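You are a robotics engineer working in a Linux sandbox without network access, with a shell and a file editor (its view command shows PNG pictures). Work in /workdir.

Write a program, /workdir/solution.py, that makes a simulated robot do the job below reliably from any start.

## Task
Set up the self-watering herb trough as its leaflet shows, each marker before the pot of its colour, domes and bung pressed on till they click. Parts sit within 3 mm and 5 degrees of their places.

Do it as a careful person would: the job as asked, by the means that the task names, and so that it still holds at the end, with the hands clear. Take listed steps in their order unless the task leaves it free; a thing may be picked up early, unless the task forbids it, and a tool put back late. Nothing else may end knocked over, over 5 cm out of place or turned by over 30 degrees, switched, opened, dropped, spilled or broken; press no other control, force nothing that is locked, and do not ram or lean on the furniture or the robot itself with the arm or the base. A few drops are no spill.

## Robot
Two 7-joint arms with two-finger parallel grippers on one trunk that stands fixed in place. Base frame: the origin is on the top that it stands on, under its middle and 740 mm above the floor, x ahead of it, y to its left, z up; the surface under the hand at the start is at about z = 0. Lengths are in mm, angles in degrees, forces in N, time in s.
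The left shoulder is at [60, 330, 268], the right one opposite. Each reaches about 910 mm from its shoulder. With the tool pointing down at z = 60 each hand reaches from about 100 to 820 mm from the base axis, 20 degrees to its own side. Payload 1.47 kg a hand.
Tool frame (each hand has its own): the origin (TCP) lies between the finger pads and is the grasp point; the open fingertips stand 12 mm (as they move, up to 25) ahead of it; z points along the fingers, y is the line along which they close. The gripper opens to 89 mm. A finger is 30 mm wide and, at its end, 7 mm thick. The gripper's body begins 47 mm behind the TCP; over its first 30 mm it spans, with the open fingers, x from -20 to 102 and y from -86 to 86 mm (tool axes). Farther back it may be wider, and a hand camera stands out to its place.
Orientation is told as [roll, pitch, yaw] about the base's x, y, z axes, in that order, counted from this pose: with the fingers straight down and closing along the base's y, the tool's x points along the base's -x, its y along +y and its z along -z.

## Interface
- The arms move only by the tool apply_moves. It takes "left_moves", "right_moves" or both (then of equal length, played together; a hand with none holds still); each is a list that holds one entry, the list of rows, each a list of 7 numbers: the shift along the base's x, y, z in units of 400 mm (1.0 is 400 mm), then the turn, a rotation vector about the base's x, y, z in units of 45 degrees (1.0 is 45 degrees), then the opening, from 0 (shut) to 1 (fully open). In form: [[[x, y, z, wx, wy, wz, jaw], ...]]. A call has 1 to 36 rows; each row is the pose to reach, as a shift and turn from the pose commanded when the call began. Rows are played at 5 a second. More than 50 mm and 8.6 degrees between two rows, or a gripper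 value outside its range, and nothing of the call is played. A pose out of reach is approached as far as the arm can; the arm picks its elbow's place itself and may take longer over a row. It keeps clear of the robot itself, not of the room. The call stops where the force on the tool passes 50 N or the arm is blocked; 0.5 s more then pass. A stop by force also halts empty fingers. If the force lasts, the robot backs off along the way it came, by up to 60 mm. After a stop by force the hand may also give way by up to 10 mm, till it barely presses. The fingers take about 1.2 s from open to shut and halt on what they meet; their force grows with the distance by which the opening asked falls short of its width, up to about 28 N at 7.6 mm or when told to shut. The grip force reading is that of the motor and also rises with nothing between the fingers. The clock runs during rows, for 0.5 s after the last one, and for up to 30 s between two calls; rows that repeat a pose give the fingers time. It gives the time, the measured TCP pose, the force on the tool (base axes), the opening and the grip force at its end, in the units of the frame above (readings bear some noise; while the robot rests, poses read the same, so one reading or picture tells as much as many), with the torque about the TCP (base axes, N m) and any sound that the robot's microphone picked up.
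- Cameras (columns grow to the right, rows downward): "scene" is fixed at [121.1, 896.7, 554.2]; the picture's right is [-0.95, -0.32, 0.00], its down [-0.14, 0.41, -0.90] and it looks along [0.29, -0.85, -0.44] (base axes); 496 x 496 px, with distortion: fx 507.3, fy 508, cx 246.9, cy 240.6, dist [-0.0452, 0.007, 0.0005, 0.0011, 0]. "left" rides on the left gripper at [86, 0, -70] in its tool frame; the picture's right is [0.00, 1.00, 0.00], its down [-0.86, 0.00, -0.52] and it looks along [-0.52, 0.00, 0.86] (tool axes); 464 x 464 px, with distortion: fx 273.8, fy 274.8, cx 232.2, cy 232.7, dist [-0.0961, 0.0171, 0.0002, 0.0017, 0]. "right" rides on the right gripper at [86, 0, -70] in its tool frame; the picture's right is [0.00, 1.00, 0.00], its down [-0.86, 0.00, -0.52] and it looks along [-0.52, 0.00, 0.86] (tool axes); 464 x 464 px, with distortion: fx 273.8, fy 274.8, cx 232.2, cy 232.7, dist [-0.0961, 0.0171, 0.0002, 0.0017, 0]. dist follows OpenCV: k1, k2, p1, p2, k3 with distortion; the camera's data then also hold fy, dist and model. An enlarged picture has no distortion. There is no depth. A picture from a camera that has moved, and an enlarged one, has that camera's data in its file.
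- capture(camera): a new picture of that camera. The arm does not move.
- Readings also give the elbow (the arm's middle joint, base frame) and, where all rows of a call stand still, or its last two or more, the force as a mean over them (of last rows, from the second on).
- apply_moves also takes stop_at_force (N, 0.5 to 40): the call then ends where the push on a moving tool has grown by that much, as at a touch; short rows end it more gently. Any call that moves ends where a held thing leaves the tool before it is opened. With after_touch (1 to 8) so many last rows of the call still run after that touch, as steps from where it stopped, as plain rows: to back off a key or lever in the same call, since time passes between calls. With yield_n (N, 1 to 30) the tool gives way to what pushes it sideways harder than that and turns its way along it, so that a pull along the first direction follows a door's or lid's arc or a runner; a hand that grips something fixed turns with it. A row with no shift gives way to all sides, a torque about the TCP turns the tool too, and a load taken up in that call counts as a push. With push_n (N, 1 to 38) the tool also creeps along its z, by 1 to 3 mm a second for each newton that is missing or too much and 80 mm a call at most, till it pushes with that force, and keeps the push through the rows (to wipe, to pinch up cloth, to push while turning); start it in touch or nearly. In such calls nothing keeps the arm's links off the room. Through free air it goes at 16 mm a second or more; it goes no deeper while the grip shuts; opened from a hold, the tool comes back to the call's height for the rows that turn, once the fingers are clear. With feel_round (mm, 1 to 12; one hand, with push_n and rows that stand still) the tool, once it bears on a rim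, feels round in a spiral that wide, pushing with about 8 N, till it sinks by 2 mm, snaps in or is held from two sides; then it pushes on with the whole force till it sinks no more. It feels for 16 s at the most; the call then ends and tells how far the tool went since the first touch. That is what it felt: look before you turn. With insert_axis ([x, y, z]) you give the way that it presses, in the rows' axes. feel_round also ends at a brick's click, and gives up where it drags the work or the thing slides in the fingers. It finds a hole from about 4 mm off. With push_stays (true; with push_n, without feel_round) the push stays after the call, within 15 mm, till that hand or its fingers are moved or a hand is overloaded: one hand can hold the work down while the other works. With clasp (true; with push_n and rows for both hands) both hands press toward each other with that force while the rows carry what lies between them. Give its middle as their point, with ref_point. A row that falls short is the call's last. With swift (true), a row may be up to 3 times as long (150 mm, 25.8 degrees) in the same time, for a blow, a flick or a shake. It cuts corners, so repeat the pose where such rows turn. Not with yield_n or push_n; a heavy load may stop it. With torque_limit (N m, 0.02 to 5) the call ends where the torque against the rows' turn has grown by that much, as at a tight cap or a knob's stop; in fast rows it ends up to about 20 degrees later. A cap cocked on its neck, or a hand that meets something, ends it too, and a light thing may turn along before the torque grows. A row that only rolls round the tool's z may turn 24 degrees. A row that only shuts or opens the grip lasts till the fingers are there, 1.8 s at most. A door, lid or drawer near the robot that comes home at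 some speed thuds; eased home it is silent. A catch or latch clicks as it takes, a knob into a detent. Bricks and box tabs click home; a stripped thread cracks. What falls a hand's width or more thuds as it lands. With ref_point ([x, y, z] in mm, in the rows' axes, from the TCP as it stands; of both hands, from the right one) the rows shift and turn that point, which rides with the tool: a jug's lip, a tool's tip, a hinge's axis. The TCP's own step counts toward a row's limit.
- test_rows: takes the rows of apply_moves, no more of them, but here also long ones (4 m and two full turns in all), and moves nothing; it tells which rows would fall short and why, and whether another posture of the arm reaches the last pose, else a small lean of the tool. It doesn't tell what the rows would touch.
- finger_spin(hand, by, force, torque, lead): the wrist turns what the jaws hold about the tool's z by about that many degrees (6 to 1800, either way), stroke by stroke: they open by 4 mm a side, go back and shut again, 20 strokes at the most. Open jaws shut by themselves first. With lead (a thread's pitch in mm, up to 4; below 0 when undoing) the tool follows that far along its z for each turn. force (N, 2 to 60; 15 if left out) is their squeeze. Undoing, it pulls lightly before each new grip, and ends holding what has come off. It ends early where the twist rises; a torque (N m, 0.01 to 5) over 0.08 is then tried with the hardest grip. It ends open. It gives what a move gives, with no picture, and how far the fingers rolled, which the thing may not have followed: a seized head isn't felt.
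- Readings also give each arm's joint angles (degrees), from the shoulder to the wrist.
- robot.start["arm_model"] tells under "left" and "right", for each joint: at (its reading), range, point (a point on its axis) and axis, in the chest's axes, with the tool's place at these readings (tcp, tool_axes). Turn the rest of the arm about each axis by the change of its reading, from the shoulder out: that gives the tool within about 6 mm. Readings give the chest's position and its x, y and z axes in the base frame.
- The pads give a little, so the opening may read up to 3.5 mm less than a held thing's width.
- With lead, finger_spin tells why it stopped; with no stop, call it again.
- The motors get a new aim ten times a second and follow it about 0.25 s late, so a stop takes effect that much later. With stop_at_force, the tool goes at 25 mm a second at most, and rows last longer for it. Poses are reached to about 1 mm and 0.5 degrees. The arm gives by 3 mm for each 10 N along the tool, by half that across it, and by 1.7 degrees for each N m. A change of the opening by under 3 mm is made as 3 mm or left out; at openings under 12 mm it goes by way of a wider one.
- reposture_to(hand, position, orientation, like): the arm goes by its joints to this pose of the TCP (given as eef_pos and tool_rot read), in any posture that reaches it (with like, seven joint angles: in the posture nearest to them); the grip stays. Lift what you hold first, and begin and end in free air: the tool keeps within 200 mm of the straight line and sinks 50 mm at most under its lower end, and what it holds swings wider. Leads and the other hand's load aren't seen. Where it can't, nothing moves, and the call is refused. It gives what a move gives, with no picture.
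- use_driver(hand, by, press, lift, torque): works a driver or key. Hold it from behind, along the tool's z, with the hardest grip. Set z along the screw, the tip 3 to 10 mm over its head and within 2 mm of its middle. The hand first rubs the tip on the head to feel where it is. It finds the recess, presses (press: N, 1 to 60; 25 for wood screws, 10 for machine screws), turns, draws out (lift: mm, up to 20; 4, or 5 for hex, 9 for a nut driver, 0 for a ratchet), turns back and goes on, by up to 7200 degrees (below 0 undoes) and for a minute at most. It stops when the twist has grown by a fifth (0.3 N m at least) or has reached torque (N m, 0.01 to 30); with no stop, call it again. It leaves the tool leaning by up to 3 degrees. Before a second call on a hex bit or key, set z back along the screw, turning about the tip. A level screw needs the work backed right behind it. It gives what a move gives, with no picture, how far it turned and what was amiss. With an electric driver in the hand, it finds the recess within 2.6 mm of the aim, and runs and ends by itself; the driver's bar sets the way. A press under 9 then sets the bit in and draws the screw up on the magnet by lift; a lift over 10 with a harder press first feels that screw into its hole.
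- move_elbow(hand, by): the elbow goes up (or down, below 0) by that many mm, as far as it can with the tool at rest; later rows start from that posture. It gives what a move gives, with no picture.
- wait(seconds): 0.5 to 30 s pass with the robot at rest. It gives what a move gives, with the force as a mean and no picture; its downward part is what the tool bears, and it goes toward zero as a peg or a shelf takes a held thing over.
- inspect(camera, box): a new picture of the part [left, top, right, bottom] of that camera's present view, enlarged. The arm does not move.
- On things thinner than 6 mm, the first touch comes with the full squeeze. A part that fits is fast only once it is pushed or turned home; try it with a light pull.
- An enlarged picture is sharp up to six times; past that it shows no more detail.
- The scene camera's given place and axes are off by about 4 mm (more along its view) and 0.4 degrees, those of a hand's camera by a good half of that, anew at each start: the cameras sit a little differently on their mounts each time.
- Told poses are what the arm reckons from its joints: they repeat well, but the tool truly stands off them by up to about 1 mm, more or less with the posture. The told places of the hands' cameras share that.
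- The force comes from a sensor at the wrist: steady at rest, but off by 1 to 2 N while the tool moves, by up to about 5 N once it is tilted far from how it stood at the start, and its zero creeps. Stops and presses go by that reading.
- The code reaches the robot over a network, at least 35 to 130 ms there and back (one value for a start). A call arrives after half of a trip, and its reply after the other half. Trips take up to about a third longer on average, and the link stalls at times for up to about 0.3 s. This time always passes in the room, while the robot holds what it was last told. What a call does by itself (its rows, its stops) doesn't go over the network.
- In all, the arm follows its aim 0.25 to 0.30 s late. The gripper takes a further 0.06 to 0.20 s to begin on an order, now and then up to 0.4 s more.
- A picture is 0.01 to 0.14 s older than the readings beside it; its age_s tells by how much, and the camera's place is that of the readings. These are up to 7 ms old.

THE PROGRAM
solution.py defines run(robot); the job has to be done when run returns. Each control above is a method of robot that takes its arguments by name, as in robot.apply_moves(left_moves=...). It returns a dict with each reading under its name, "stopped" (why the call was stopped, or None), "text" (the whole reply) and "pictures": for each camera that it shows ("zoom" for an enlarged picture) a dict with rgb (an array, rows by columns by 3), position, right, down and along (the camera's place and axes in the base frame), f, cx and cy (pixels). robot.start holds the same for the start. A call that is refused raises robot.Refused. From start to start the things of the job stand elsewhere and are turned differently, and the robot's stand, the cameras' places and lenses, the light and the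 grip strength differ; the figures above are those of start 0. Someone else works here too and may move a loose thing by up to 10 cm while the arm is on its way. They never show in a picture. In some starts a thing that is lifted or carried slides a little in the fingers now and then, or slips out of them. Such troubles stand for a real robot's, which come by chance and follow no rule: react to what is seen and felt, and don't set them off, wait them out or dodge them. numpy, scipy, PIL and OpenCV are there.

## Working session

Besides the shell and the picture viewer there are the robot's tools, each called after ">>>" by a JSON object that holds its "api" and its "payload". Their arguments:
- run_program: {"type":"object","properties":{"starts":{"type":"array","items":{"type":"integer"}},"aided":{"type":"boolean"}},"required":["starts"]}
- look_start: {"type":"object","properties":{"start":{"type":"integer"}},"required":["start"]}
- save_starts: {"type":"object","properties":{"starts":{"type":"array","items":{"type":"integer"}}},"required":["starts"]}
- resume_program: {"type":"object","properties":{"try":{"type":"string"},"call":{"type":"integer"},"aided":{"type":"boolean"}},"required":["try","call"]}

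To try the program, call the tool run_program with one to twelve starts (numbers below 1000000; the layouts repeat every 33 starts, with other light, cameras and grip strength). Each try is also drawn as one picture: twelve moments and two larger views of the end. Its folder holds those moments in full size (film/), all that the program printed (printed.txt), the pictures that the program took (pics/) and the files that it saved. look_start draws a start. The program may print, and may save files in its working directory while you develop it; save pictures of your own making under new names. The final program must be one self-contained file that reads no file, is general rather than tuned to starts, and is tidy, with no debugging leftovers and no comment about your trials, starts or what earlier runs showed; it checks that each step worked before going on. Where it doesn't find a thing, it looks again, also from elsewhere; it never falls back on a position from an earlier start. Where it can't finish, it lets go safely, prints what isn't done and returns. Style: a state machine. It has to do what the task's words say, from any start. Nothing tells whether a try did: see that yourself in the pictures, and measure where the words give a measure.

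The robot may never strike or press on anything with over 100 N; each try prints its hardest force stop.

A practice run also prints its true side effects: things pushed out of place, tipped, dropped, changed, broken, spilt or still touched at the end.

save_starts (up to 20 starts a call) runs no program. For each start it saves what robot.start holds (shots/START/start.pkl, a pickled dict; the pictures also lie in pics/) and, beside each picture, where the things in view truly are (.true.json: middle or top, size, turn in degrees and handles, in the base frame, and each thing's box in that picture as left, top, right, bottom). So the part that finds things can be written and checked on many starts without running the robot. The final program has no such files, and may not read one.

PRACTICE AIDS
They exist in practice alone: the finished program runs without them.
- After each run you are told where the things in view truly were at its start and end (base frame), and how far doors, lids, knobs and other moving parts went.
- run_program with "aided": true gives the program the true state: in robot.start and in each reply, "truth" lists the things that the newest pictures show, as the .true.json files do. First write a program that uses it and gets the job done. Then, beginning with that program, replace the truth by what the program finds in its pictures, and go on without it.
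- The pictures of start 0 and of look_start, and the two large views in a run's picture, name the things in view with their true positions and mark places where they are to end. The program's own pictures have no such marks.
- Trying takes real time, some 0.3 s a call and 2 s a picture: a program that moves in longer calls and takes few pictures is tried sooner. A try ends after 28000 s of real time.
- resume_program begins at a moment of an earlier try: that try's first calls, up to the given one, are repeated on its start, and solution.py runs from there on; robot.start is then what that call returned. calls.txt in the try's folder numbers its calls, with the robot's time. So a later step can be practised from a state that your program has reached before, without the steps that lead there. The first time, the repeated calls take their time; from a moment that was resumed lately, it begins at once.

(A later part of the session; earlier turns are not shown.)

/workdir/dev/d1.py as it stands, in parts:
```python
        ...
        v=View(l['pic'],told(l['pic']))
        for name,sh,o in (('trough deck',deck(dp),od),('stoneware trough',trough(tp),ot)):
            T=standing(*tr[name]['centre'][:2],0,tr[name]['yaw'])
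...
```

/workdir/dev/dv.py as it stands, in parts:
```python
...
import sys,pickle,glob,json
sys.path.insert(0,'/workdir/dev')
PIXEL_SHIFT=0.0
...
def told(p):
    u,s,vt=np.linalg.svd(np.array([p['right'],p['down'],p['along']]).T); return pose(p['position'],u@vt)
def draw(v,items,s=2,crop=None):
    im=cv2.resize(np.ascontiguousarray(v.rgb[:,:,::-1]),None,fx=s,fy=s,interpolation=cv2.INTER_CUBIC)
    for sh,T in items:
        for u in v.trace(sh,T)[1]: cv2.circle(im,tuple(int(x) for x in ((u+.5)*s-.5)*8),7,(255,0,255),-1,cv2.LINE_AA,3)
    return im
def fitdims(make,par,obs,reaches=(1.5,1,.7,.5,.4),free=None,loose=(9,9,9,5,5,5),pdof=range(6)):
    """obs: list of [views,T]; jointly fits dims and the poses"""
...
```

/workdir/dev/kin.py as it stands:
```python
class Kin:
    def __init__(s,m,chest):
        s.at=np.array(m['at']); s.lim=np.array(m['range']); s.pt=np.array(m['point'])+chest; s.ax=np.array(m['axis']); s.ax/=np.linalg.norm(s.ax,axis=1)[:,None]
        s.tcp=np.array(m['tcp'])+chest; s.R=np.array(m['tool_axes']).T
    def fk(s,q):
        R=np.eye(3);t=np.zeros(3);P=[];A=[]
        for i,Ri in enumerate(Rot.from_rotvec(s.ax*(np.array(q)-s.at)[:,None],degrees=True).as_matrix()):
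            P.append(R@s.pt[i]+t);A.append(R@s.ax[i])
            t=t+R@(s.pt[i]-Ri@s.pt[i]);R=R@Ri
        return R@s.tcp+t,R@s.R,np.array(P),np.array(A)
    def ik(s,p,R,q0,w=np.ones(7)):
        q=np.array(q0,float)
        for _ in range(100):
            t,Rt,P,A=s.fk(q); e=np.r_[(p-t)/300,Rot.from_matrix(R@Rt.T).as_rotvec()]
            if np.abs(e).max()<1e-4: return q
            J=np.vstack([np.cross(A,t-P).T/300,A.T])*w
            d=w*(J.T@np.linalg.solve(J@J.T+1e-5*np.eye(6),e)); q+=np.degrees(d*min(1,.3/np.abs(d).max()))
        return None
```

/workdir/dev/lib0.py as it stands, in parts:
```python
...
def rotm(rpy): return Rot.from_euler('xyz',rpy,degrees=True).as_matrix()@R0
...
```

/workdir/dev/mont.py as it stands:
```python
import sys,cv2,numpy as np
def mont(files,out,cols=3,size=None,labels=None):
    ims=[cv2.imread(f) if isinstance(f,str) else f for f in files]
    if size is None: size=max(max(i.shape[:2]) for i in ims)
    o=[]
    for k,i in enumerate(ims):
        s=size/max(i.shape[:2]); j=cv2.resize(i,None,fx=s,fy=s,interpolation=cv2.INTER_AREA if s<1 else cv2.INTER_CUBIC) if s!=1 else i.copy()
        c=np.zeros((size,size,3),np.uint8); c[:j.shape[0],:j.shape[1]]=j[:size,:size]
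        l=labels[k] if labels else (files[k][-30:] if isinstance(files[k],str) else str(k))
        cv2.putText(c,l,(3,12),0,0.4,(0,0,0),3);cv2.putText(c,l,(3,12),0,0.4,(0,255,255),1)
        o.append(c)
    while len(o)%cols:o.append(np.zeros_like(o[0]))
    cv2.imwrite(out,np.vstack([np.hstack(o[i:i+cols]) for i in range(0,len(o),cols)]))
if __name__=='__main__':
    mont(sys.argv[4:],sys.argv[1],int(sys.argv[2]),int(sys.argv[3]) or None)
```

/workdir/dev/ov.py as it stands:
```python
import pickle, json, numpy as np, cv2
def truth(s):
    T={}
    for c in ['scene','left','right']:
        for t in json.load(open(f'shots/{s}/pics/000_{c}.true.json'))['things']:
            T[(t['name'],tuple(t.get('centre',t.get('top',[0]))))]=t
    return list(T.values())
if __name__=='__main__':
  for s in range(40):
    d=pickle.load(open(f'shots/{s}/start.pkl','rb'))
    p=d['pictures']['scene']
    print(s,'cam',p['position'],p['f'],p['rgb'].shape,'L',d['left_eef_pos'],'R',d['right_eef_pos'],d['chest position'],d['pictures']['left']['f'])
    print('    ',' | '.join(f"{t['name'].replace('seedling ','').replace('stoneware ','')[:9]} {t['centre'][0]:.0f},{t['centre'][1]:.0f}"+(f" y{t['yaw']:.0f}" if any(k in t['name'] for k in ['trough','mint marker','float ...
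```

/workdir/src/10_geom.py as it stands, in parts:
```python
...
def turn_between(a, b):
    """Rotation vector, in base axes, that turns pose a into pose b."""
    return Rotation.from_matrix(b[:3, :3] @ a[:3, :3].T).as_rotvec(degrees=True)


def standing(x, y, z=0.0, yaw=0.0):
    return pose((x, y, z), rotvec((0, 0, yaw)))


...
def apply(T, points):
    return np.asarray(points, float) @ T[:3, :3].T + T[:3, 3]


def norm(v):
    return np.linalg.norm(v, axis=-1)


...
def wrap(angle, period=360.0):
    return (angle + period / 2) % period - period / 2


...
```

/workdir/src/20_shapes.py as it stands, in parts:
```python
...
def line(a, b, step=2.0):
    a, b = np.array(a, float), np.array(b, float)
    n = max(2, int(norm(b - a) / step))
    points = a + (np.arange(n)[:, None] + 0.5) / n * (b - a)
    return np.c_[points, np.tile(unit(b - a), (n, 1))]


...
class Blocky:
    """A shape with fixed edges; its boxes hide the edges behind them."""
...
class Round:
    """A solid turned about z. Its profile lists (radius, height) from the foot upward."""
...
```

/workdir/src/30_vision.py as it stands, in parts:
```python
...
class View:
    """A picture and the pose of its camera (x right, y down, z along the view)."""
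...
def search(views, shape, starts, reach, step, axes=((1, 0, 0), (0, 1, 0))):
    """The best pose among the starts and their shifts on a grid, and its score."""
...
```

View /tmp/m.png

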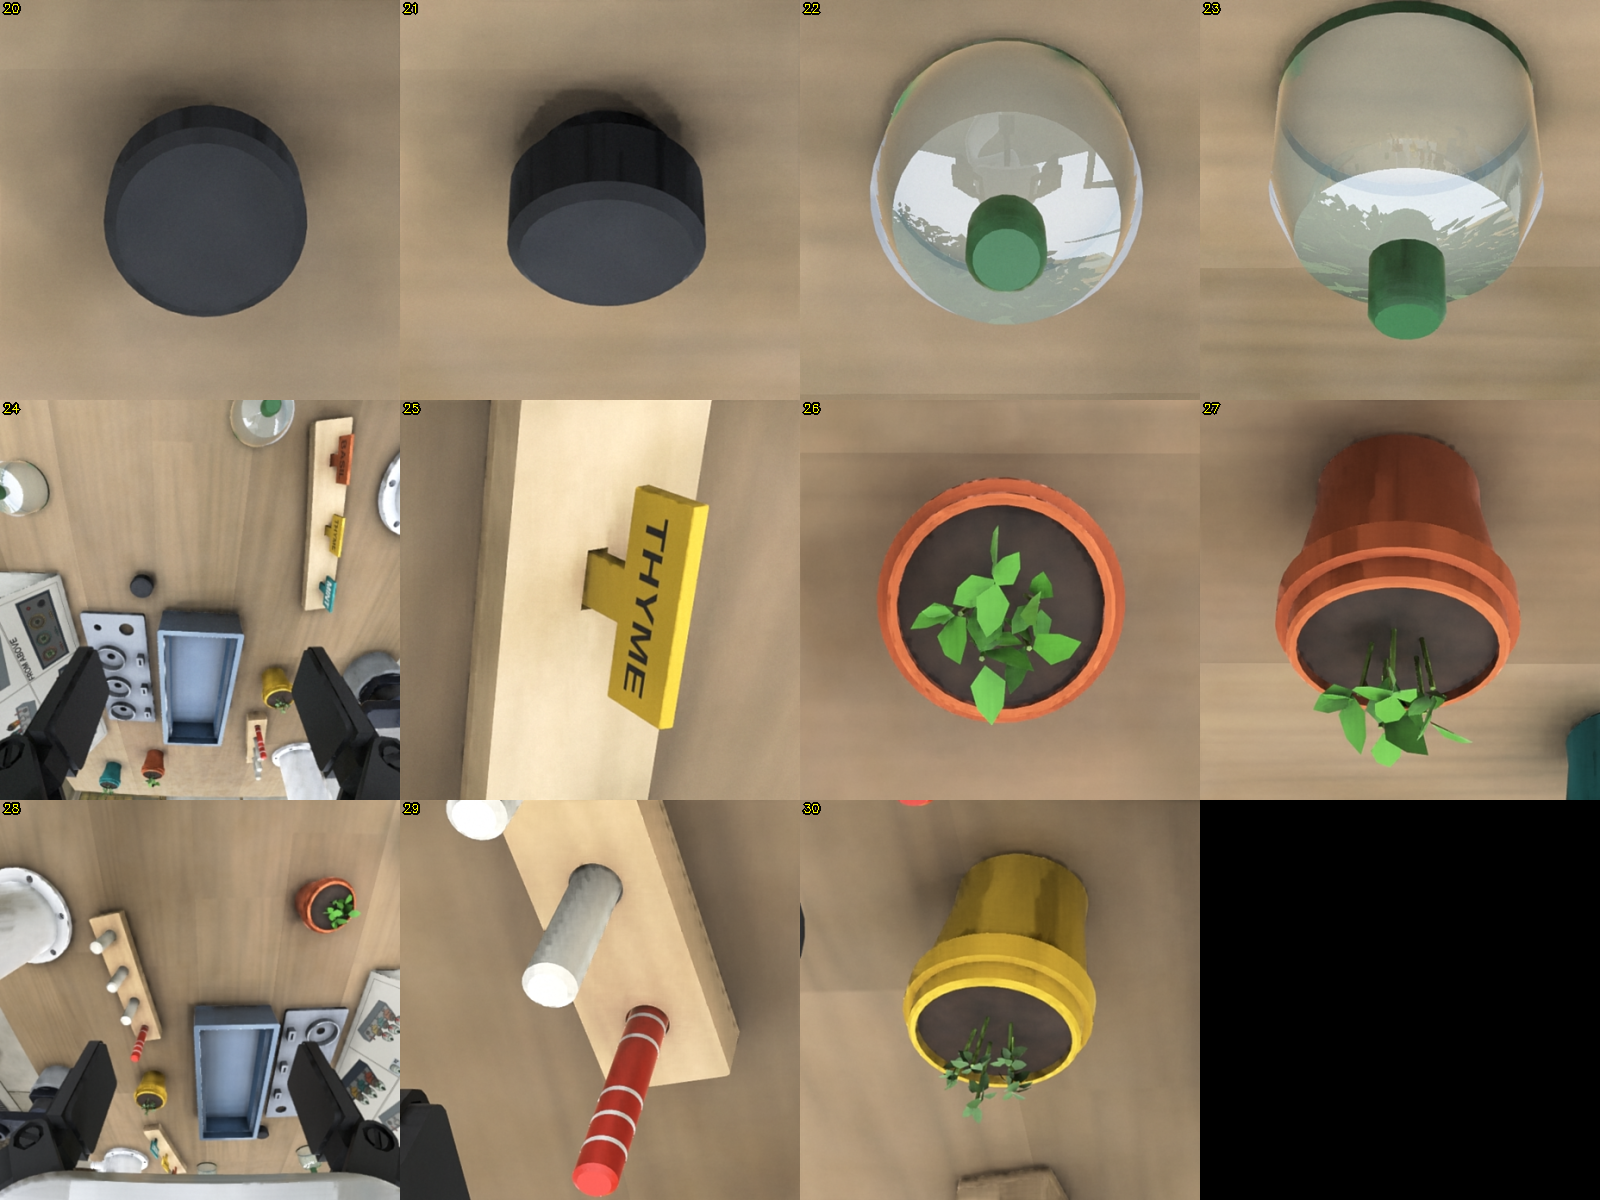

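```bash
cd /workdir; cat > dev/d3.py <<'E'
from dv import *
M=pickle.load(open('dev/mounts.pkl','rb'))
L=pickle.load(open('runs/005_start0/log.pkl','rb'))
def V(i): return View(L[i]['pic'],told(L[i]['pic'])@M[0,L[i]['hand']])
def bung(p): return Round([(p['r0'],0),(p['r1'],p['z1']),(p['r2'],p['z1']),(p['r2'],p['z2']),(p['r3'],22)],step=.6,flanks=[((p['r2'],p['z1']),(p['r2'],p['z2']))])
def dome(p): return Round([(p['kr'],p['kz0']),(p['kr'],p['kz1']),(p['kt'],63)],rings=[(p['r0'],0),(p['r0'],p['z0']),(p['r1'],p['z1']),(p['r2'],p['z2'])],step=.7,flanks=[((p['kr'],p['kz0']),(p['kr'],p['kz1'])),((p['r0'],p['z0']),(p['r1'],p['z1']))])
def pot(p): return Round([(p['r0'],0),(p['r1'],p['z1']),(p['r2'],p['z1']),(p['r2'],p['z2']),(p['r3'],p['z2']),(p['r4'],p['z3'])],rings=[(p['r5'],p['z3'])],step=.8)
ims=[]
def go(make,p,idx,xy,free=None):
    vs=[V(i) for i in idx]; T,sc=search(vs,make(p),[standing(*xy)],4,.5); print(T[:3,3],sc)
    obs=[[vs,T]]; p=fitdims(make,p,obs,(2,2,1.5,1,.7,.5,.4),free,pdof=[0,1]); print(obs[0][1][:3,3])
    for v in vs: ims.append(draw(v,[(make(p),obs[0][1])]))
    return p
go(bung,dict(r0=11.5,r1=12,z1=10,r2=16,z2=20.5,r3=14.5),[20,21],(425,-175),['r0','z1','r2','z2','r3'])
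go(dome,dict(kr=8,kz0=47,kz1=62,kt=7,r0=31,z0=3,r1=31,z1=38,r2=25,z2=47),[22,23],(568,-304))
go(pot,dict(r0=21,r1=25.5,z1=38,r2=30,z2=46,r3=27,r4=27,z3=52,r5=24.5),[26,27],(440,335))
mont(ims,'/tmp/m.png',3,600)
E
python dev/d3.py
```

```text
[ 426. -174.    0.] 0.5802892852601251
{'r0': 10.6, 'r1': 12.0, 'z1': 7.96, 'r2': 16.03, 'z2': 19.99, 'r3': 14.02} med 0.029
[ 426.51 -174.2     0.  ]
[ 571. -303.    0.] 0.2986261431304573
{'kr': 8.05, 'kz0': 48.17, 'kz1': 60.39, 'kt': 6.55, 'r0': 30.49, 'z0': 3.9, 'r1': 29.91, 'z1': 37.27, 'r2': 24.1, 'z2': 43.09} med 0.129
[ 570.23 -302.89    0.  ]
[441. 335.   0.] 0.5902467864132609
{'r0': 22.32, 'r1': 26.03, 'z1': 39.03, 'r2': 30.04, 'z2': 47.05, 'r3': 26.99, 'r4': 27.03, 'z3': 53.04, 'r5': 24.54} med 0.069
[440.57 334.92   0.  ]
```

View /tmp/m.png

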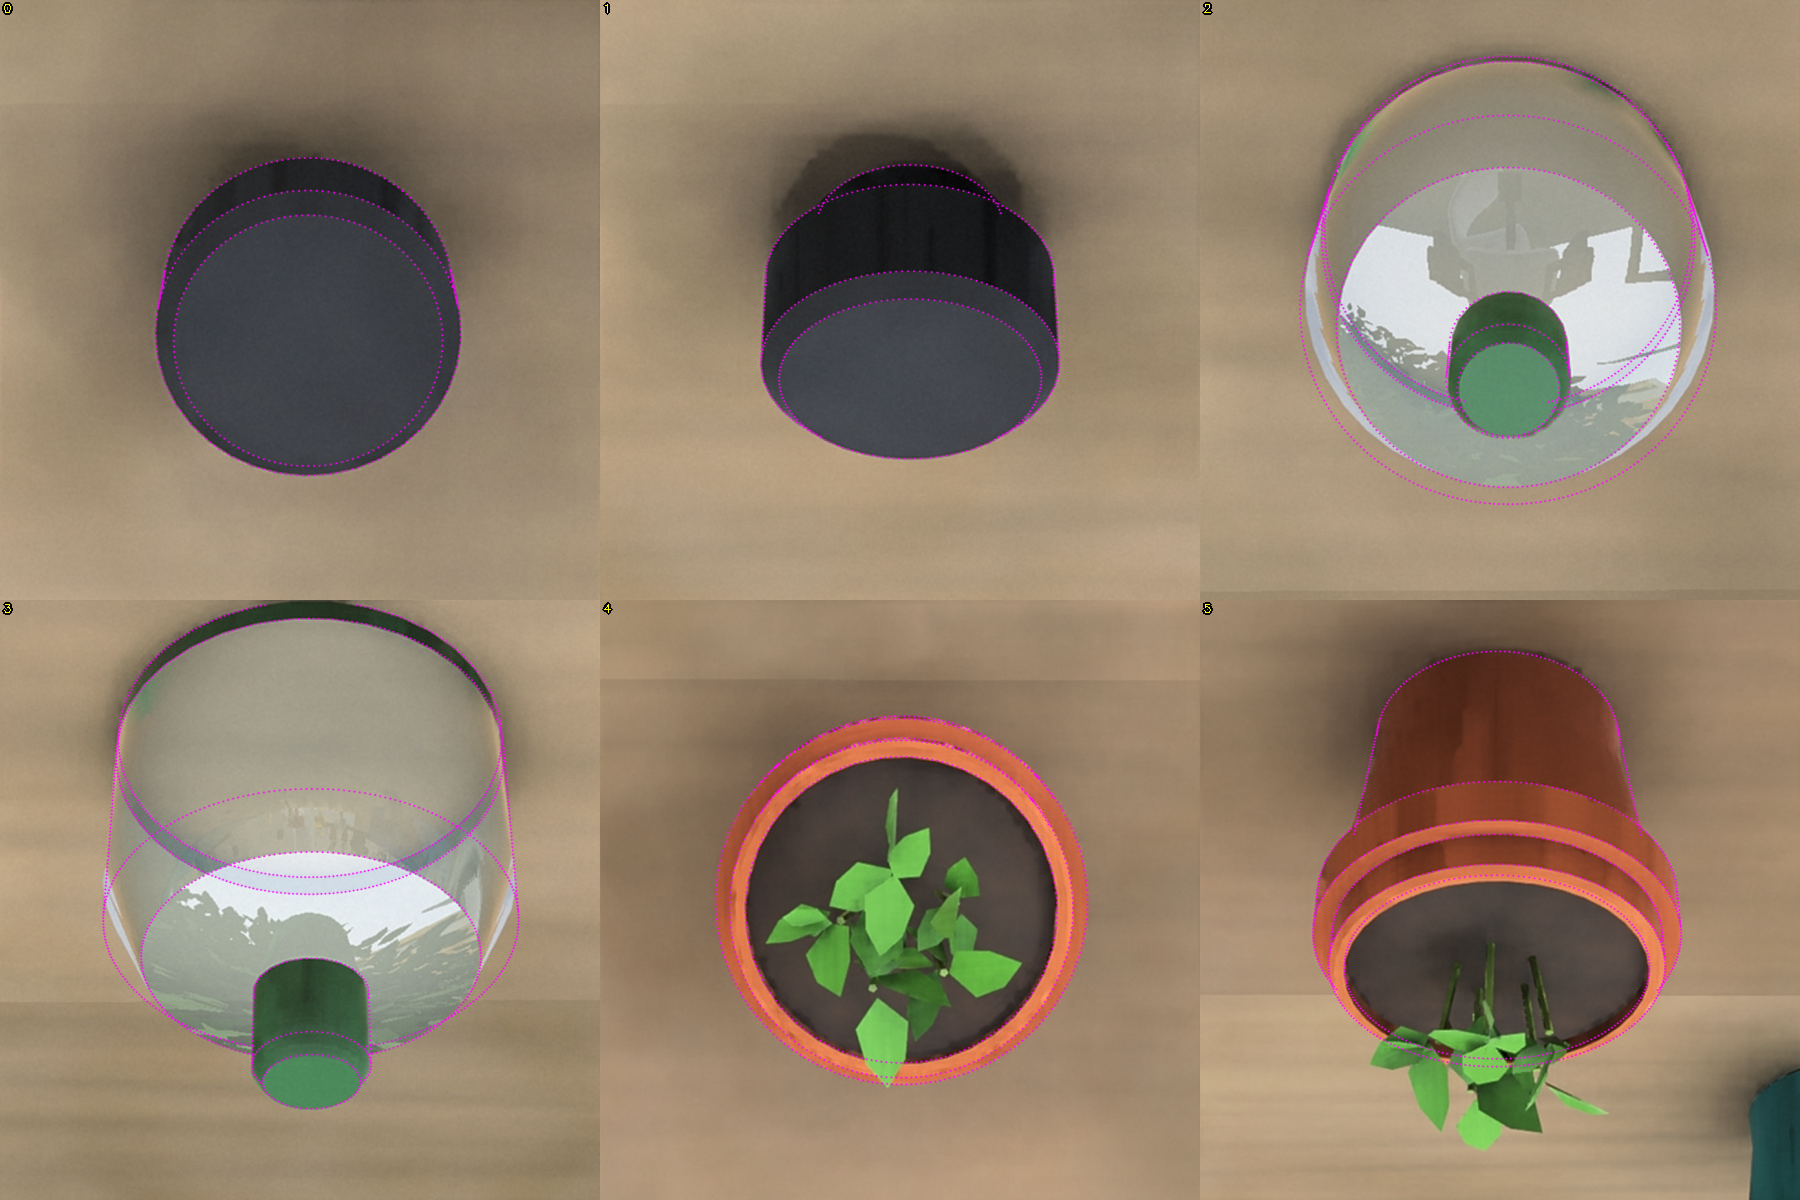

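```bash
cd /workdir; cat > dev/d4.py <<'E'
from dv import *
M=pickle.load(open('dev/mounts.pkl','rb'))
L=pickle.load(open('runs/005_start0/log.pkl','rb'))
def V(i): return View(L[i]['pic'],told(L[i]['pic'])@M[0,L[i]['hand']])
def wick(p): return Round([(p['r'],18),(p['r'],p['z']),(p['rt'],67)],step=.6)
def flo(p): return Round([(p['r'],18),(p['r'],p['z']),(p['rt'],85)],step=.6)
def marker(p):
    a,z,t=p['a'],p['z'],1.5; e=[]
    for y in (-t,t):
        e+=[line((-23,y,48),(23,y,48),.8)]
        for s in (-1,1): e+=[line((s*23,y,z),(s*23,y,48),.8),line((s*a,y,z),(s*23,y,z),.8),line((s*a,y,18),(s*a,y,z),.8)]
    return Blocky(e,[((-23,-t,z),(23,t,48)),((-a,-t,0),(a,t,z+1))])
ims=[]
def go(make,p,idx,xy,free=None,pdof=(0,1,3,4)):
    vs=[V(i) for i in idx]; T,sc=search(vs,make(p),[standing(*xy)],4,.5); print(T[:3,3],sc)
    obs=[[vs,T]]; p=fitdims(make,p,obs,(2,2,1.5,1,.7,.5,.4),free,pdof=pdof); print(obs[0][1][:3,3],turn_between(np.eye(4),obs[0][1]))
    for v in vs: ims.append(draw(v,[(make(p),obs[0][1])]))
    return p
go(wick,dict(r=7,z=65.5,rt=5.5),[29],(195,205,5),pdof=(0,1))
go(flo,dict(r=6,z=83.5,rt=4.8),[29],(202,155,5),pdof=(0,1))
go(marker,dict(a=6,z=28),[25],(186,-268,5,-78),pdof=(0,1,3,4,5))
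mont(ims,'/tmp/m.png',3,600)
E
python dev/d4.py
```

```text
[194.  205.5   5. ] 0.6556922304180492
{'r': 6.93, 'z': 66.97, 'rt': 6.95} med 0.063
[195.   206.76   5.  ] [0. 0. 0.]
[201. 156.   5.] 0.7030714225853988
{'r': 5.86, 'z': 85.04, 'rt': 5.99} med 0.09
[201.64 157.39   5.  ] [0. 0. 0.]
[ 186. -268.    5.] 0.6834131468582639
{'a': 5.86, 'z': 27.38} med 0.026
[ 188.48 -268.68    5.  ] [  1.55  -2.7  -77.6 ]
```

View /tmp/m.png

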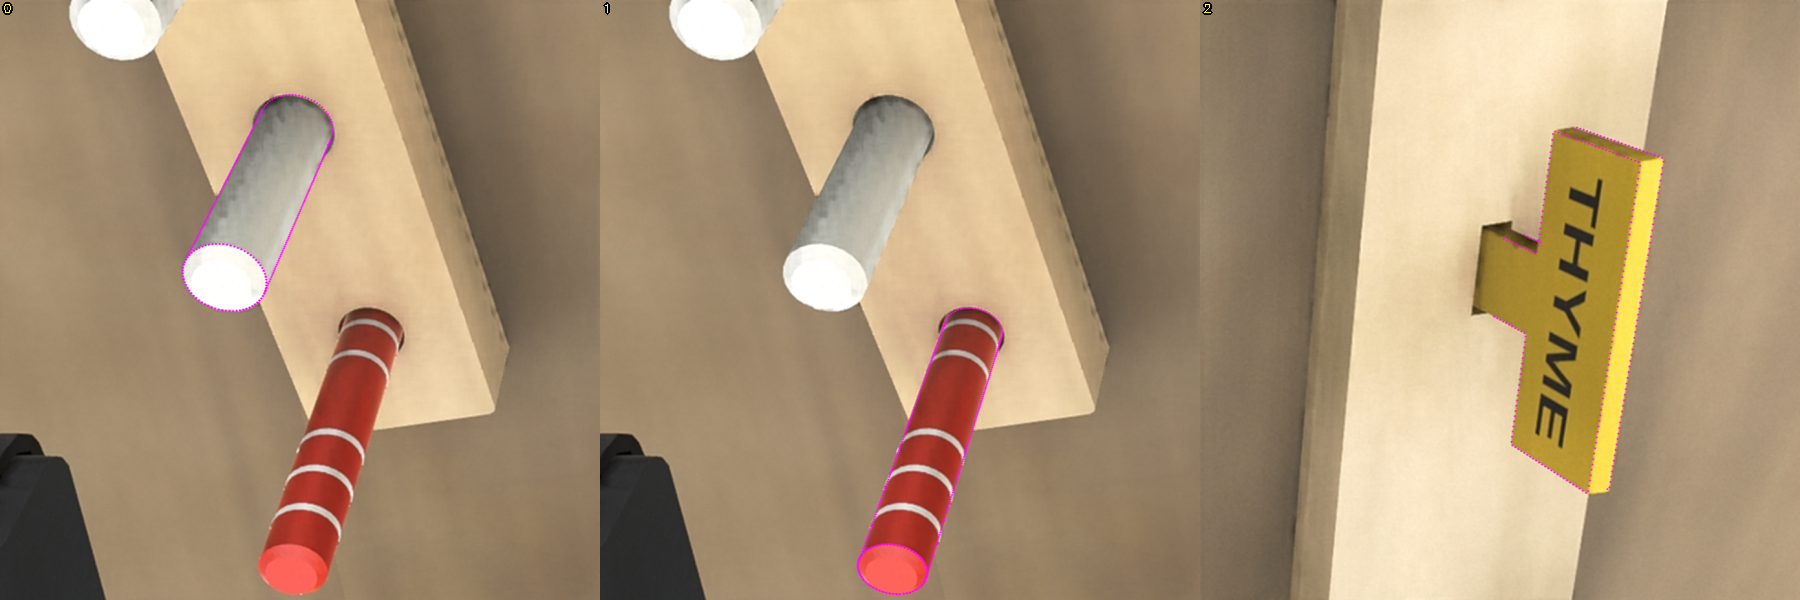

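```bash
cd /workdir
cat > /tmp/a.py <<'E'
import sys; sys.path.insert(0,'/workdir/dev')
from dv import *
from ov import truth
seen={}
for s in range(40):
    for t in truth(s): seen.setdefault(s%33,{})[(t['name'],round(t['centre'][0]/15),round(t['centre'][1]/15))]=t
B={'L':np.array([60,330]),'R':np.array([60,-330])}
for s in range(33):
    T=list(seen[s].values()); tr=[t for t in T if t['name']=='stoneware trough']
    if not tr: print(s,'no trough',len(T)); continue
    tr=tr[0]; W=standing(*tr['centre'][:2],0,wrap(tr['yaw']+90,180)-90)
    out=[]
    for t in T:
        n=t['name']; x={'basil':-102,'mint':-24,'thyme':54}.get(n.split()[0])
        if n=='stoneware trough': continue
        seats={'trough deck':[(-24,14)],'wick stick':[(-102,14),(54,14)],'seedling dome':[(-102,14),(54,14)],'level float':[(118,27)],'filler bung':[(116,-21)]}.get(n) or [(x,14 if 'pot' in n else -40)]
        for q in seats:
            p=apply(W,(*q,0))[:2]; rr={h:(norm(np.array(t['centre'][:2])-B[h]),norm(p-B[h])) for h in B}
            if not any(min(v)>215 and max(v)<705 for v in rr.values()): out.append(f"{n.replace('seedling ','')[:8]} L{rr['L'][0]:.0f}>{rr['L'][1]:.0f} R{rr['R'][0]:.0f}>{rr['R'][1]:.0f}")
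    print(s,len(T),tr['centre'][:2],tr['yaw'],' | '.join(out))
E
python /tmp/a.py
```

```text
0 16 [341.0, 26.0] -91.0 
1 18 [213.0, 65.0] -91.0 wick sti L189>235 R775>525 | wick sti L189>360 R775>379 | wick sti L154>235 R726>525 | wick sti L154>360 R726>379
2 17 [196.0, -81.0] -106.0 mint pot L148>422 R770>310 | mint mar L717>391 R211>302 | filler b L821>523 R415>166
3 17 [338.0, 84.0] -91.0 filler b L760>442 R206>392
4 17 [246.0, -204.0] 92.0 mint mar L835>532 R265>208 | thyme ma L908>608 R306>164 | dome L893>621 R244>215 | dome L981>621 R412>215 | dome L1045>621 R560>215 | filler b L919>672 R412>169
5 16 [177.0, -54.0] 89.0 thyme ma L735>444 R143>235 | filler b L760>508 R245>186
6 16 [109.0, -169.0] 13.0 wick sti L171>525 R539>135 | mint mar L743>459 R169>215 | thyme ma L818>472 R207>188 | dome L1054>525 R409>135 | dome L866>525 R316>135 | dome L1058>525 R482>135 | filler b L726>509 R254>170
7 16 [162.0, 22.0] -82.0 wick sti L166>229 R768>466 | wick sti L166>380 R768>325 | basil ma L741>218 R187>450 | wick sti L162>229 R727>466 | wick sti L162>380 R727>325
8 16 [345.0, 96.0] 89.0 wick sti L176>329 R759>607 | wick sti L176>415 R759>476 | wick sti L152>329 R709>607 | wick sti L152>415 R709>476
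9 16 [256.0, 88.0] -113.0 wick sti L206>292 R819>564 | wick sti L206>352 R819>409 | basil ma L718>239 R181>564 | wick sti L176>292 R770>564 | wick sti L176>352 R770>409 | wick sti L155>292 R721>564 | wick sti L155>352 R721>409
10 16 [333.0, -116.0] -85.0 basil po L168>442 R740>422 | thyme ma L776>557 R190>285
11 16 [300.0, 52.0] -91.0 basil po L182>311 R821>547 | basil ma L706>267 R176>525
12 16 [264.0, 163.0] -63.0 wick sti L346>184 R901>614 | basil po L266>184 R904>614 | basil ma L627>154 R203>579 | wick sti L324>184 R855>614 | wick sti L308>184 R810>614 | dome L489>184 R210>614
13 16 [279.0, -32.0] -105.0 basil ma L761>327 R173>456
14 16 [272.0, -195.0] -78.0 mint mar L766>537 R183>225 | thyme ma L841>614 R223>198
15 16 [262.0, 132.0] -85.0 basil ma L595>183 R167>581
16 16 [241.0, -231.0] 109.0 basil ma L957>490 R318>213 | mint mar L808>568 R158>174 | thyme ma L882>645 R238>165 | filler b L1050>706 R595>200
17 16 [327.0, 52.0] -94.0 basil ma L726>291 R192>540
18 16 [246.0, 217.0] -89.0 wick sti L313>199 R941>679 | basil po L502>199 R1043>679 | basil ma L548>145 R141>664 | wick sti L273>199 R893>679 | wick sti L238>199 R844>679 | level fl L207>315 R796>480
19 16 [304.0, -200.0] -93.0 dome L735>503 R126>350 | dome L735>638 R126>266
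20 16 [162.0, 44.0] -87.0 wick sti L206>214 R710>489 | wick sti L206>359 R710>342 | basil po L347>214 R825>489 | dome L570>214 R141>489
21 16 [270.0, -71.0] -89.0 mint mar L724>414 R187>329 | thyme ma L788>487 R188>266
22 16 [334.0, -235.0] -90.0 dome L724>545 R136>349 | dome L724>683 R136>291 | dome L840>545 R199>349 | dome L840>683 R199>291
23 16 [320.0, -205.0] -96.0 filler b L823>687 R178>227
24 16 [285.0, -232.0] -91.0 mint mar L794>568 R142>222 | thyme ma L870>642 R221>189 | filler b L834>707 R412>203
25 16 [273.0, -34.0] -97.0 mint pot L147>412 R751>392
26 16 [333.0, -152.0] -90.0 mint mar L712>514 R144>308
27 16 [282.0, -158.0] -87.0 mint mar L764>500 R172>265 | dome L786>449 R126>359 | dome L786>592 R126>267 | filler b L907>639 R434>214
28 16 [324.0, -19.0] -94.0 basil ma L771>336 R211>476
29 16 [272.0, -106.0] -76.0 dome L839>389 R179>383 | dome L839>541 R179>296
30 16 [248.0, 66.0] 113.0 filler b L781>435 R204>353
31 16 [259.0, 19.0] -73.0 wick sti L167>278 R731>486 | wick sti L167>425 R731>378 | basil ma L764>260 R195>454
32 16 [339.0, -170.0] -92.0 dome L759>497 R143>395 | dome L759>626 R143>310
```

>>> {"api": "look_start", "payload": {"start": 8}}

```text
clock: 0.0
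left_eef_pos: [350.5, 351.6, 358.9]
left_tool_rot: [-0.2, 0.0, 0.1]
left_ft_force: [0.0, 0.0, 0.0]
left_moment: [0.0, 0.0, 0.0]
left_opening: 88.8
left_gripper_force: 0.1
left_joint angles: [58.4, -51.3, -36.1, 125.1, -27.5, 98.8, -150.6]
left_elbow: [-18.9, 518.1, 484.1]
right_eef_pos: [462.5, 20.9, 303.1]
right_tool_rot: [0.0, 0.0, 0.0]
right_ft_force: [0.0, 0.0, 0.0]
right_moment: [0.0, 0.0, 0.0]
right_opening: 88.8
right_gripper_force: 0.1
right_joint angles: [34.5, 10.9, 7.3, 91.2, -1.4, 77.9, -137.9]
right_elbow: [144.0, -264.1, 546.1]
chest position: [0.1, 0.1, 268.0]
chest axes: [[1.0, 0.0, 0.0], [0.0, 1.0, 0.0], [0.0, 0.0, 1.0]]
pictures: runs/009_start8/pics/000_scene.png, runs/009_start8/pics/000_right.png, runs/009_start8/pics/000_left.png
```

```bash
cd /workdir; ls runs runs/004*/pics | head -60; python - <<'E'
import sys; sys.path.insert(0,'/workdir/dev')
from ov import truth
for s in range(33):
    d={t['name']:t for t in truth(s)}
    print(s,[(n[:6],d[n]['yaw']) for n in ('stoneware trough','trough deck','mint marker','level float') if n in d],end=' ; ')
E
```

```text
runs:
002_start1
004_start0
005_start0
006_start0
007_start3
008_start0
008_start10
008_start17
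008_start3
009_start8

runs/004_start0/pics:
000_left.json
000_left.png
000_right.json
000_right.png
000_scene.json
000_scene.png
003_zoom.json
003_zoom.png
004_zoom.json
004_zoom.png
005_zoom.json
005_zoom.png
006_zoom.json
006_zoom.png
007_zoom.json
007_zoom.png
008_right.json
008_right.png
0 [('stonew', -91.0), ('trough', -90.0), ('mint m', -78.0), ('level ', -82.0)] ; 1 [('stonew', -91.0), ('trough', -87.0), ('mint m', -79.0), ('level ', -110.0)] ; 2 [('stonew', -106.0), ('trough', -88.0), ('mint m', -71.0), ('level ', -63.0)] ; 3 [('stonew', -91.0), ('trough', -90.0), ('mint m', -76.0), ('level ', -74.0)] ; 4 [('stonew', 92.0), ('trough', -104.0), ('mint m', -99.0), ('level ', -61.0)] ; 5 [('stonew', 89.0), ('trough', -85.0), ('mint m', -111.0), ('level ', -87.0)] ; 6 [('stonew', 13.0), ('trough', -101.0), ('mint m', -96.0), ('level ', -74.0)] ; 7 [('stonew', -82.0), ('trough', -88.0), ('mint m', -82.0), ('level ', -69.0)] ; 8 [('stonew', 89.0), ('trough', -90.0), ('mint m', -89.0), ('level ', -98.0)] ; 9 [('stonew', -113.0), ('trough', -97.0), ('mint m', -98.0), ('level ', -88.0)] ; 10 [('stonew', -85.0), ('trough', -90.0), ('mint m', -79.0), ('level ', -61.0)] ; 11 [('stonew', -91.0), ('trough', -93.0), ('mint m', -86.0), ('level ', -84.0)] ; 12 [('stonew', -63.0), ('trough', -90.0), ('mint m', -94.0), ('level ', -86.0)] ; 13 [('stonew', -105.0), ('trough', -91.0), ('mint m', -89.0), ('level ', -84.0)] ; 14 [('stonew', -78.0), ('trough', -88.0), ('mint m', -99.0), ('level ', -99.0)] ; 15 [('stonew', -85.0), ('trough', -90.0), ('mint m', -92.0), ('level ', -69.0)] ; 16 [('stonew', 109.0), ('trough', -89.0), ('mint m', -62.0), ('level ', -77.0)] ; 17 [('stonew', -94.0), ('trough', -90.0), ('mint m', -94.0), ('level ', -92.0)] ; 18 [('stonew', -89.0), ('trough', 87.0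), ('level ', -87.0)] ; 19 [('stonew', -93.0), ('trough', 86.0), ('mint m', -102.0), ('level ', -87.0)] ; 20 [('stonew', -87.0), ('trough', 56.0), ('mint m', -96.0), ('level ', -90.0)] ; 21 [('stonew', -89.0), ('trough', -90.0), ('mint m', -114.0), ('level ', -115.0)] ; 22 [('stonew', -90.0), ('trough', -92.0), ('mint m', -95.0), ('level ', -118.0)] ; 23 [('stonew', -96.0), ('trough', -92.0), ('mint m', -94.0), ('level ', -88.0)] ; 24 [('stonew', -91.0), ('trough', -100.0), ('mint m', -68.0), ('level ', -63.0)] ; 25 [('stonew', -97.0), ('trough', 88.0), ('mint m', -95.0), ('level ', -101.0)] ; 26 [('stonew', -90.0), ('trough', -90.0), ('mint m', -106.0), ('level ', -59.0)] ; 27 [('stonew', -87.0), ('trough', -90.0), ('mint m', -89.0), ('level ', -118.0)] ; 28 [('stonew', -94.0), ('trough', -91.0), ('mint m', -92.0), ('level ', -100.0)] ; 29 [('stonew', -76.0), ('trough', -98.0), ('mint m', -86.0), ('level ', -85.0)] ; 30 [('stonew', 113.0), ('trough', -90.0), ('mint m', -94.0), ('level ', -101.0)] ; 31 [('stonew', -73.0), ('trough', -90.0), ('mint m', -82.0), ('level ', -92.0)] ; 32 [('stonew', -92.0), ('trough', -90.0), ('mint m', -92.0)] ; 
```

```bash
cd /workdir; python dev/mont.py /tmp/m.png 3 660 runs/009_start8/pics/000_scene.png runs/009_start8/pics/000_right.png runs/009_start8/pics/000_left.png; python dev/mont.py /tmp/n.png 3 600 runs/004_start0/pics/00[3-7]_zoom.png
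```

```text
(no output)
```

View /tmp/m.png

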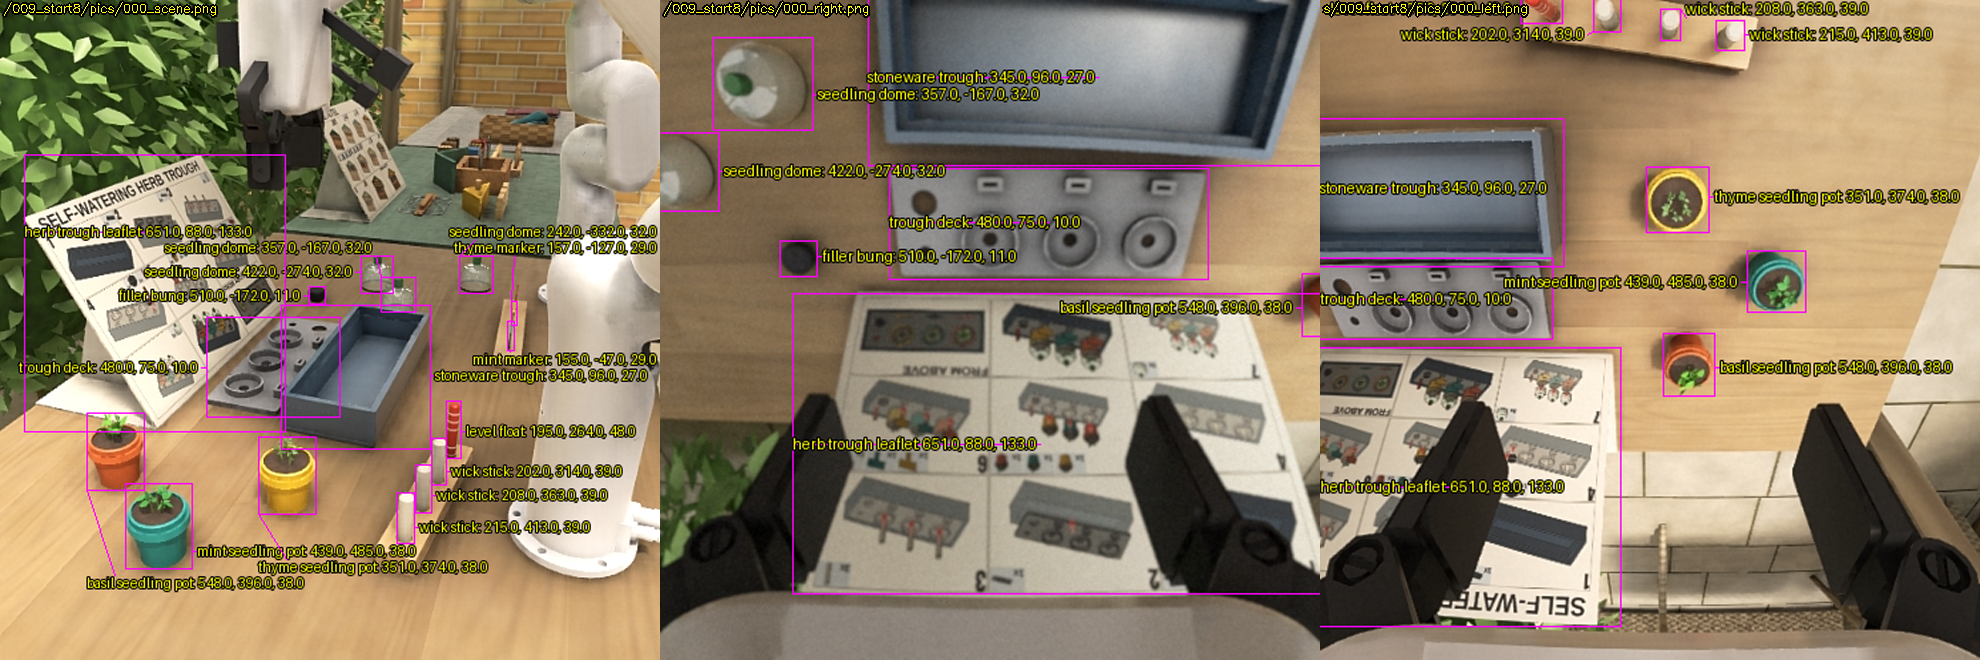

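View /tmp/n.png

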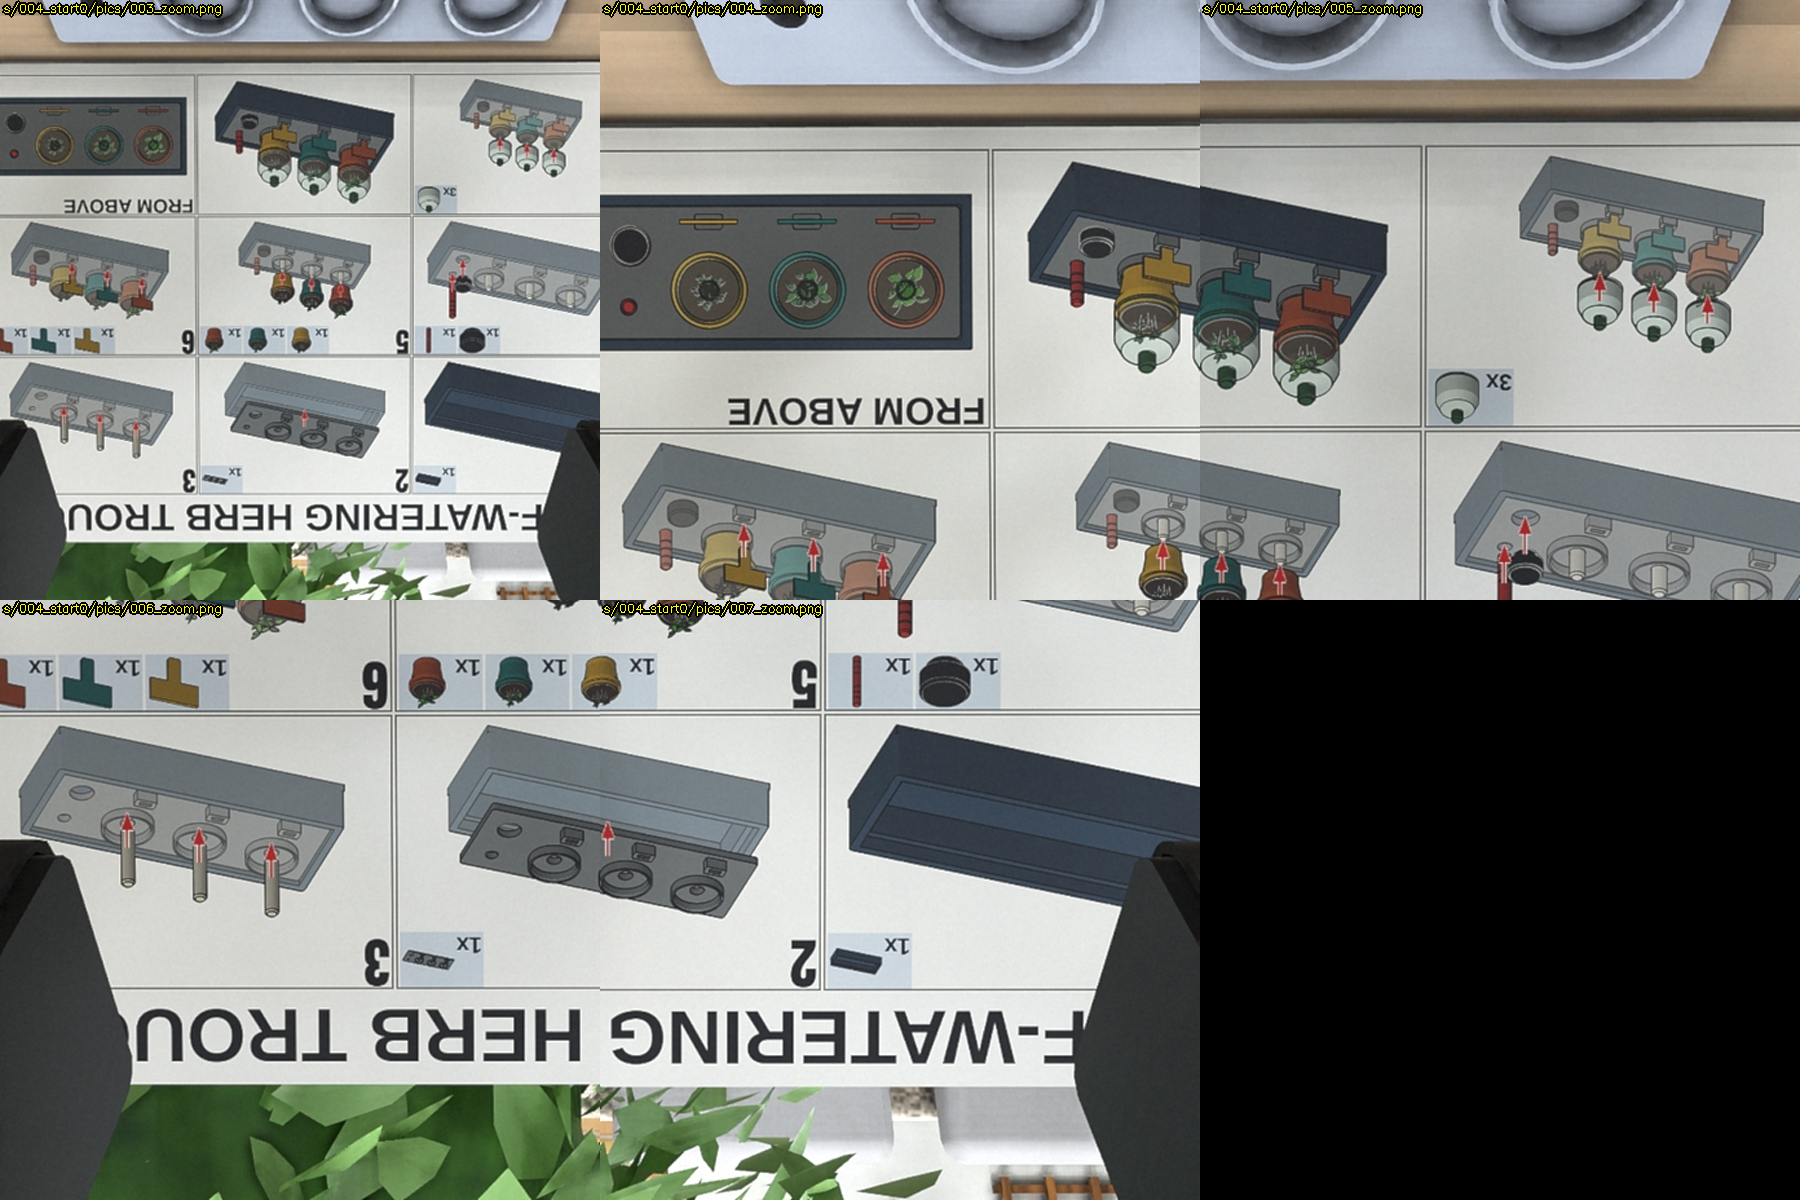

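```bash
cd /workdir; cat > /tmp/a.py <<'E'
import sys,pickle,numpy as np
from scipy.spatial.transform import Rotation as Rot
exec(open('/workdir/dev/lib0.py').read()); exec(open('/workdir/dev/kin.py').read())
d=pickle.load(open('/workdir/shots/0/start.pkl','rb'))
print(d['arm_model']['right']); print([k for k in d])
K=Kin(d['arm_model']['right'],np.array(d['chest position']))
for r in (126,150,180,220):
  for z in (70,200):
    for q5 in (90,130,160):
        q=K.ik(np.array([60+r,-330,z]),rotm([0,0,180]),[20,-10,0,150,q5,-20,-q5],w=np.array([1,1,1,1,0,1,1]))
        print(r,z,q)
E
python /tmp/a.py
```

```text
{'at': [63.33, -23.48, -24.49, 122.93, -9.75, 78.82, -137.63], 'range': [[-175.0, 175.0], [-116.0, 118.0], [-175.0, 175.0], [-3.0, 181.0], [-175.0, 175.0], [-95.0, 178.0], [-175.0, 175.0]], 'point': [[60.0, -330.0, 0.0], [60.0, -330.0, 0.0], [7.6, -434.3, 268.8], [46.7, -404.9, 287.8], [314.0, -177.3, 296.2], [314.0, -177.3, 296.2], [370.0, -126.0, 199.2]], 'axis': [[0.0, 0.0, 1.0], [-0.8936, 0.4488, 0.0], [-0.1788, -0.356, 0.9172], [-0.6426, 0.7482, 0.1652], [0.7226, 0.6634, -0.1943], [-0.6765, 0.7365, -0.0009], [0.0003, -0.001, -1.0]], 'slides': [False, False, False, False, False, False, False], 'tcp': [370.0, -126.1, 49.4], 'tool_axes': [[-1.0, -0.0034, -0.0003], [-0.0034, 1.0, -0.001], [0.0003, -0.001, -1.0]]}
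['stopped', 'text', 'clock', 'left_eef_pos', 'left_tool_rot', 'left_ft_force', 'left_moment', 'left_opening', 'left_gripper_force', 'left_joint angles', 'left_elbow', 'right_eef_pos', 'right_tool_rot', 'right_ft_force', 'right_moment', 'right_opening', 'right_gripper_force', 'right_joint angles', 'right_elbow', 'chest position', 'chest axes', 'pictures', 'arm_model']
126 70 None
126 70 [  81.95  -49.76  -53.65  174.16  130.    -53.37 -103.91]
126 70 [  40.95  -24.41  -28.61  168.03  160.    -35.36 -148.94]
126 200 None
126 200 None
126 200 [  52.07  -47.12  -25.81  156.44  160.    -68.9  -138.69]
150 70 [ 118.9  -163.26  -85.51  178.66   90.   -163.31  -65.79]
150 70 [  82.77  -43.33  -58.43  169.09  130.    -49.74 -109.45]
150 70 [  45.93  -19.47  -35.34  163.42  160.    -34.31 -151.11]
150 200 None
150 200 None
150 200 [  50.29  -40.7   -28.59  152.55  160.    -65.87 -143.71]
180 70 [ 117.06 -141.33  -78.4   170.87   90.   -142.26  -77.67]
180 70 [  87.    -38.25  -65.79  162.88  130.    -47.48 -114.37]
180 70 [  57.72  -14.76  -48.56  157.59  160.    -33.93 -153.09]
180 200 None
180 200 None
180 200 [  51.37  -33.84  -33.25  147.5   160.    -63.25 -147.9 ]
220 70 [ 115.54 -124.78  -76.66  161.63   90.   -126.94  -87.03]
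220 70 [  95.79  -34.96  -76.94  154.61  130.    -46.78 -119.19]
220 70 [  85.29  -11.47  -77.28  149.66  160.    -34.55 -155.06]
220 200 None
220 200 [ 103.19  -69.25  -54.99  147.37  130.    -89.48 -103.03]
220 200 [  57.77  -26.34  -42.49  140.37  160.    -61.21 -151.68]
```

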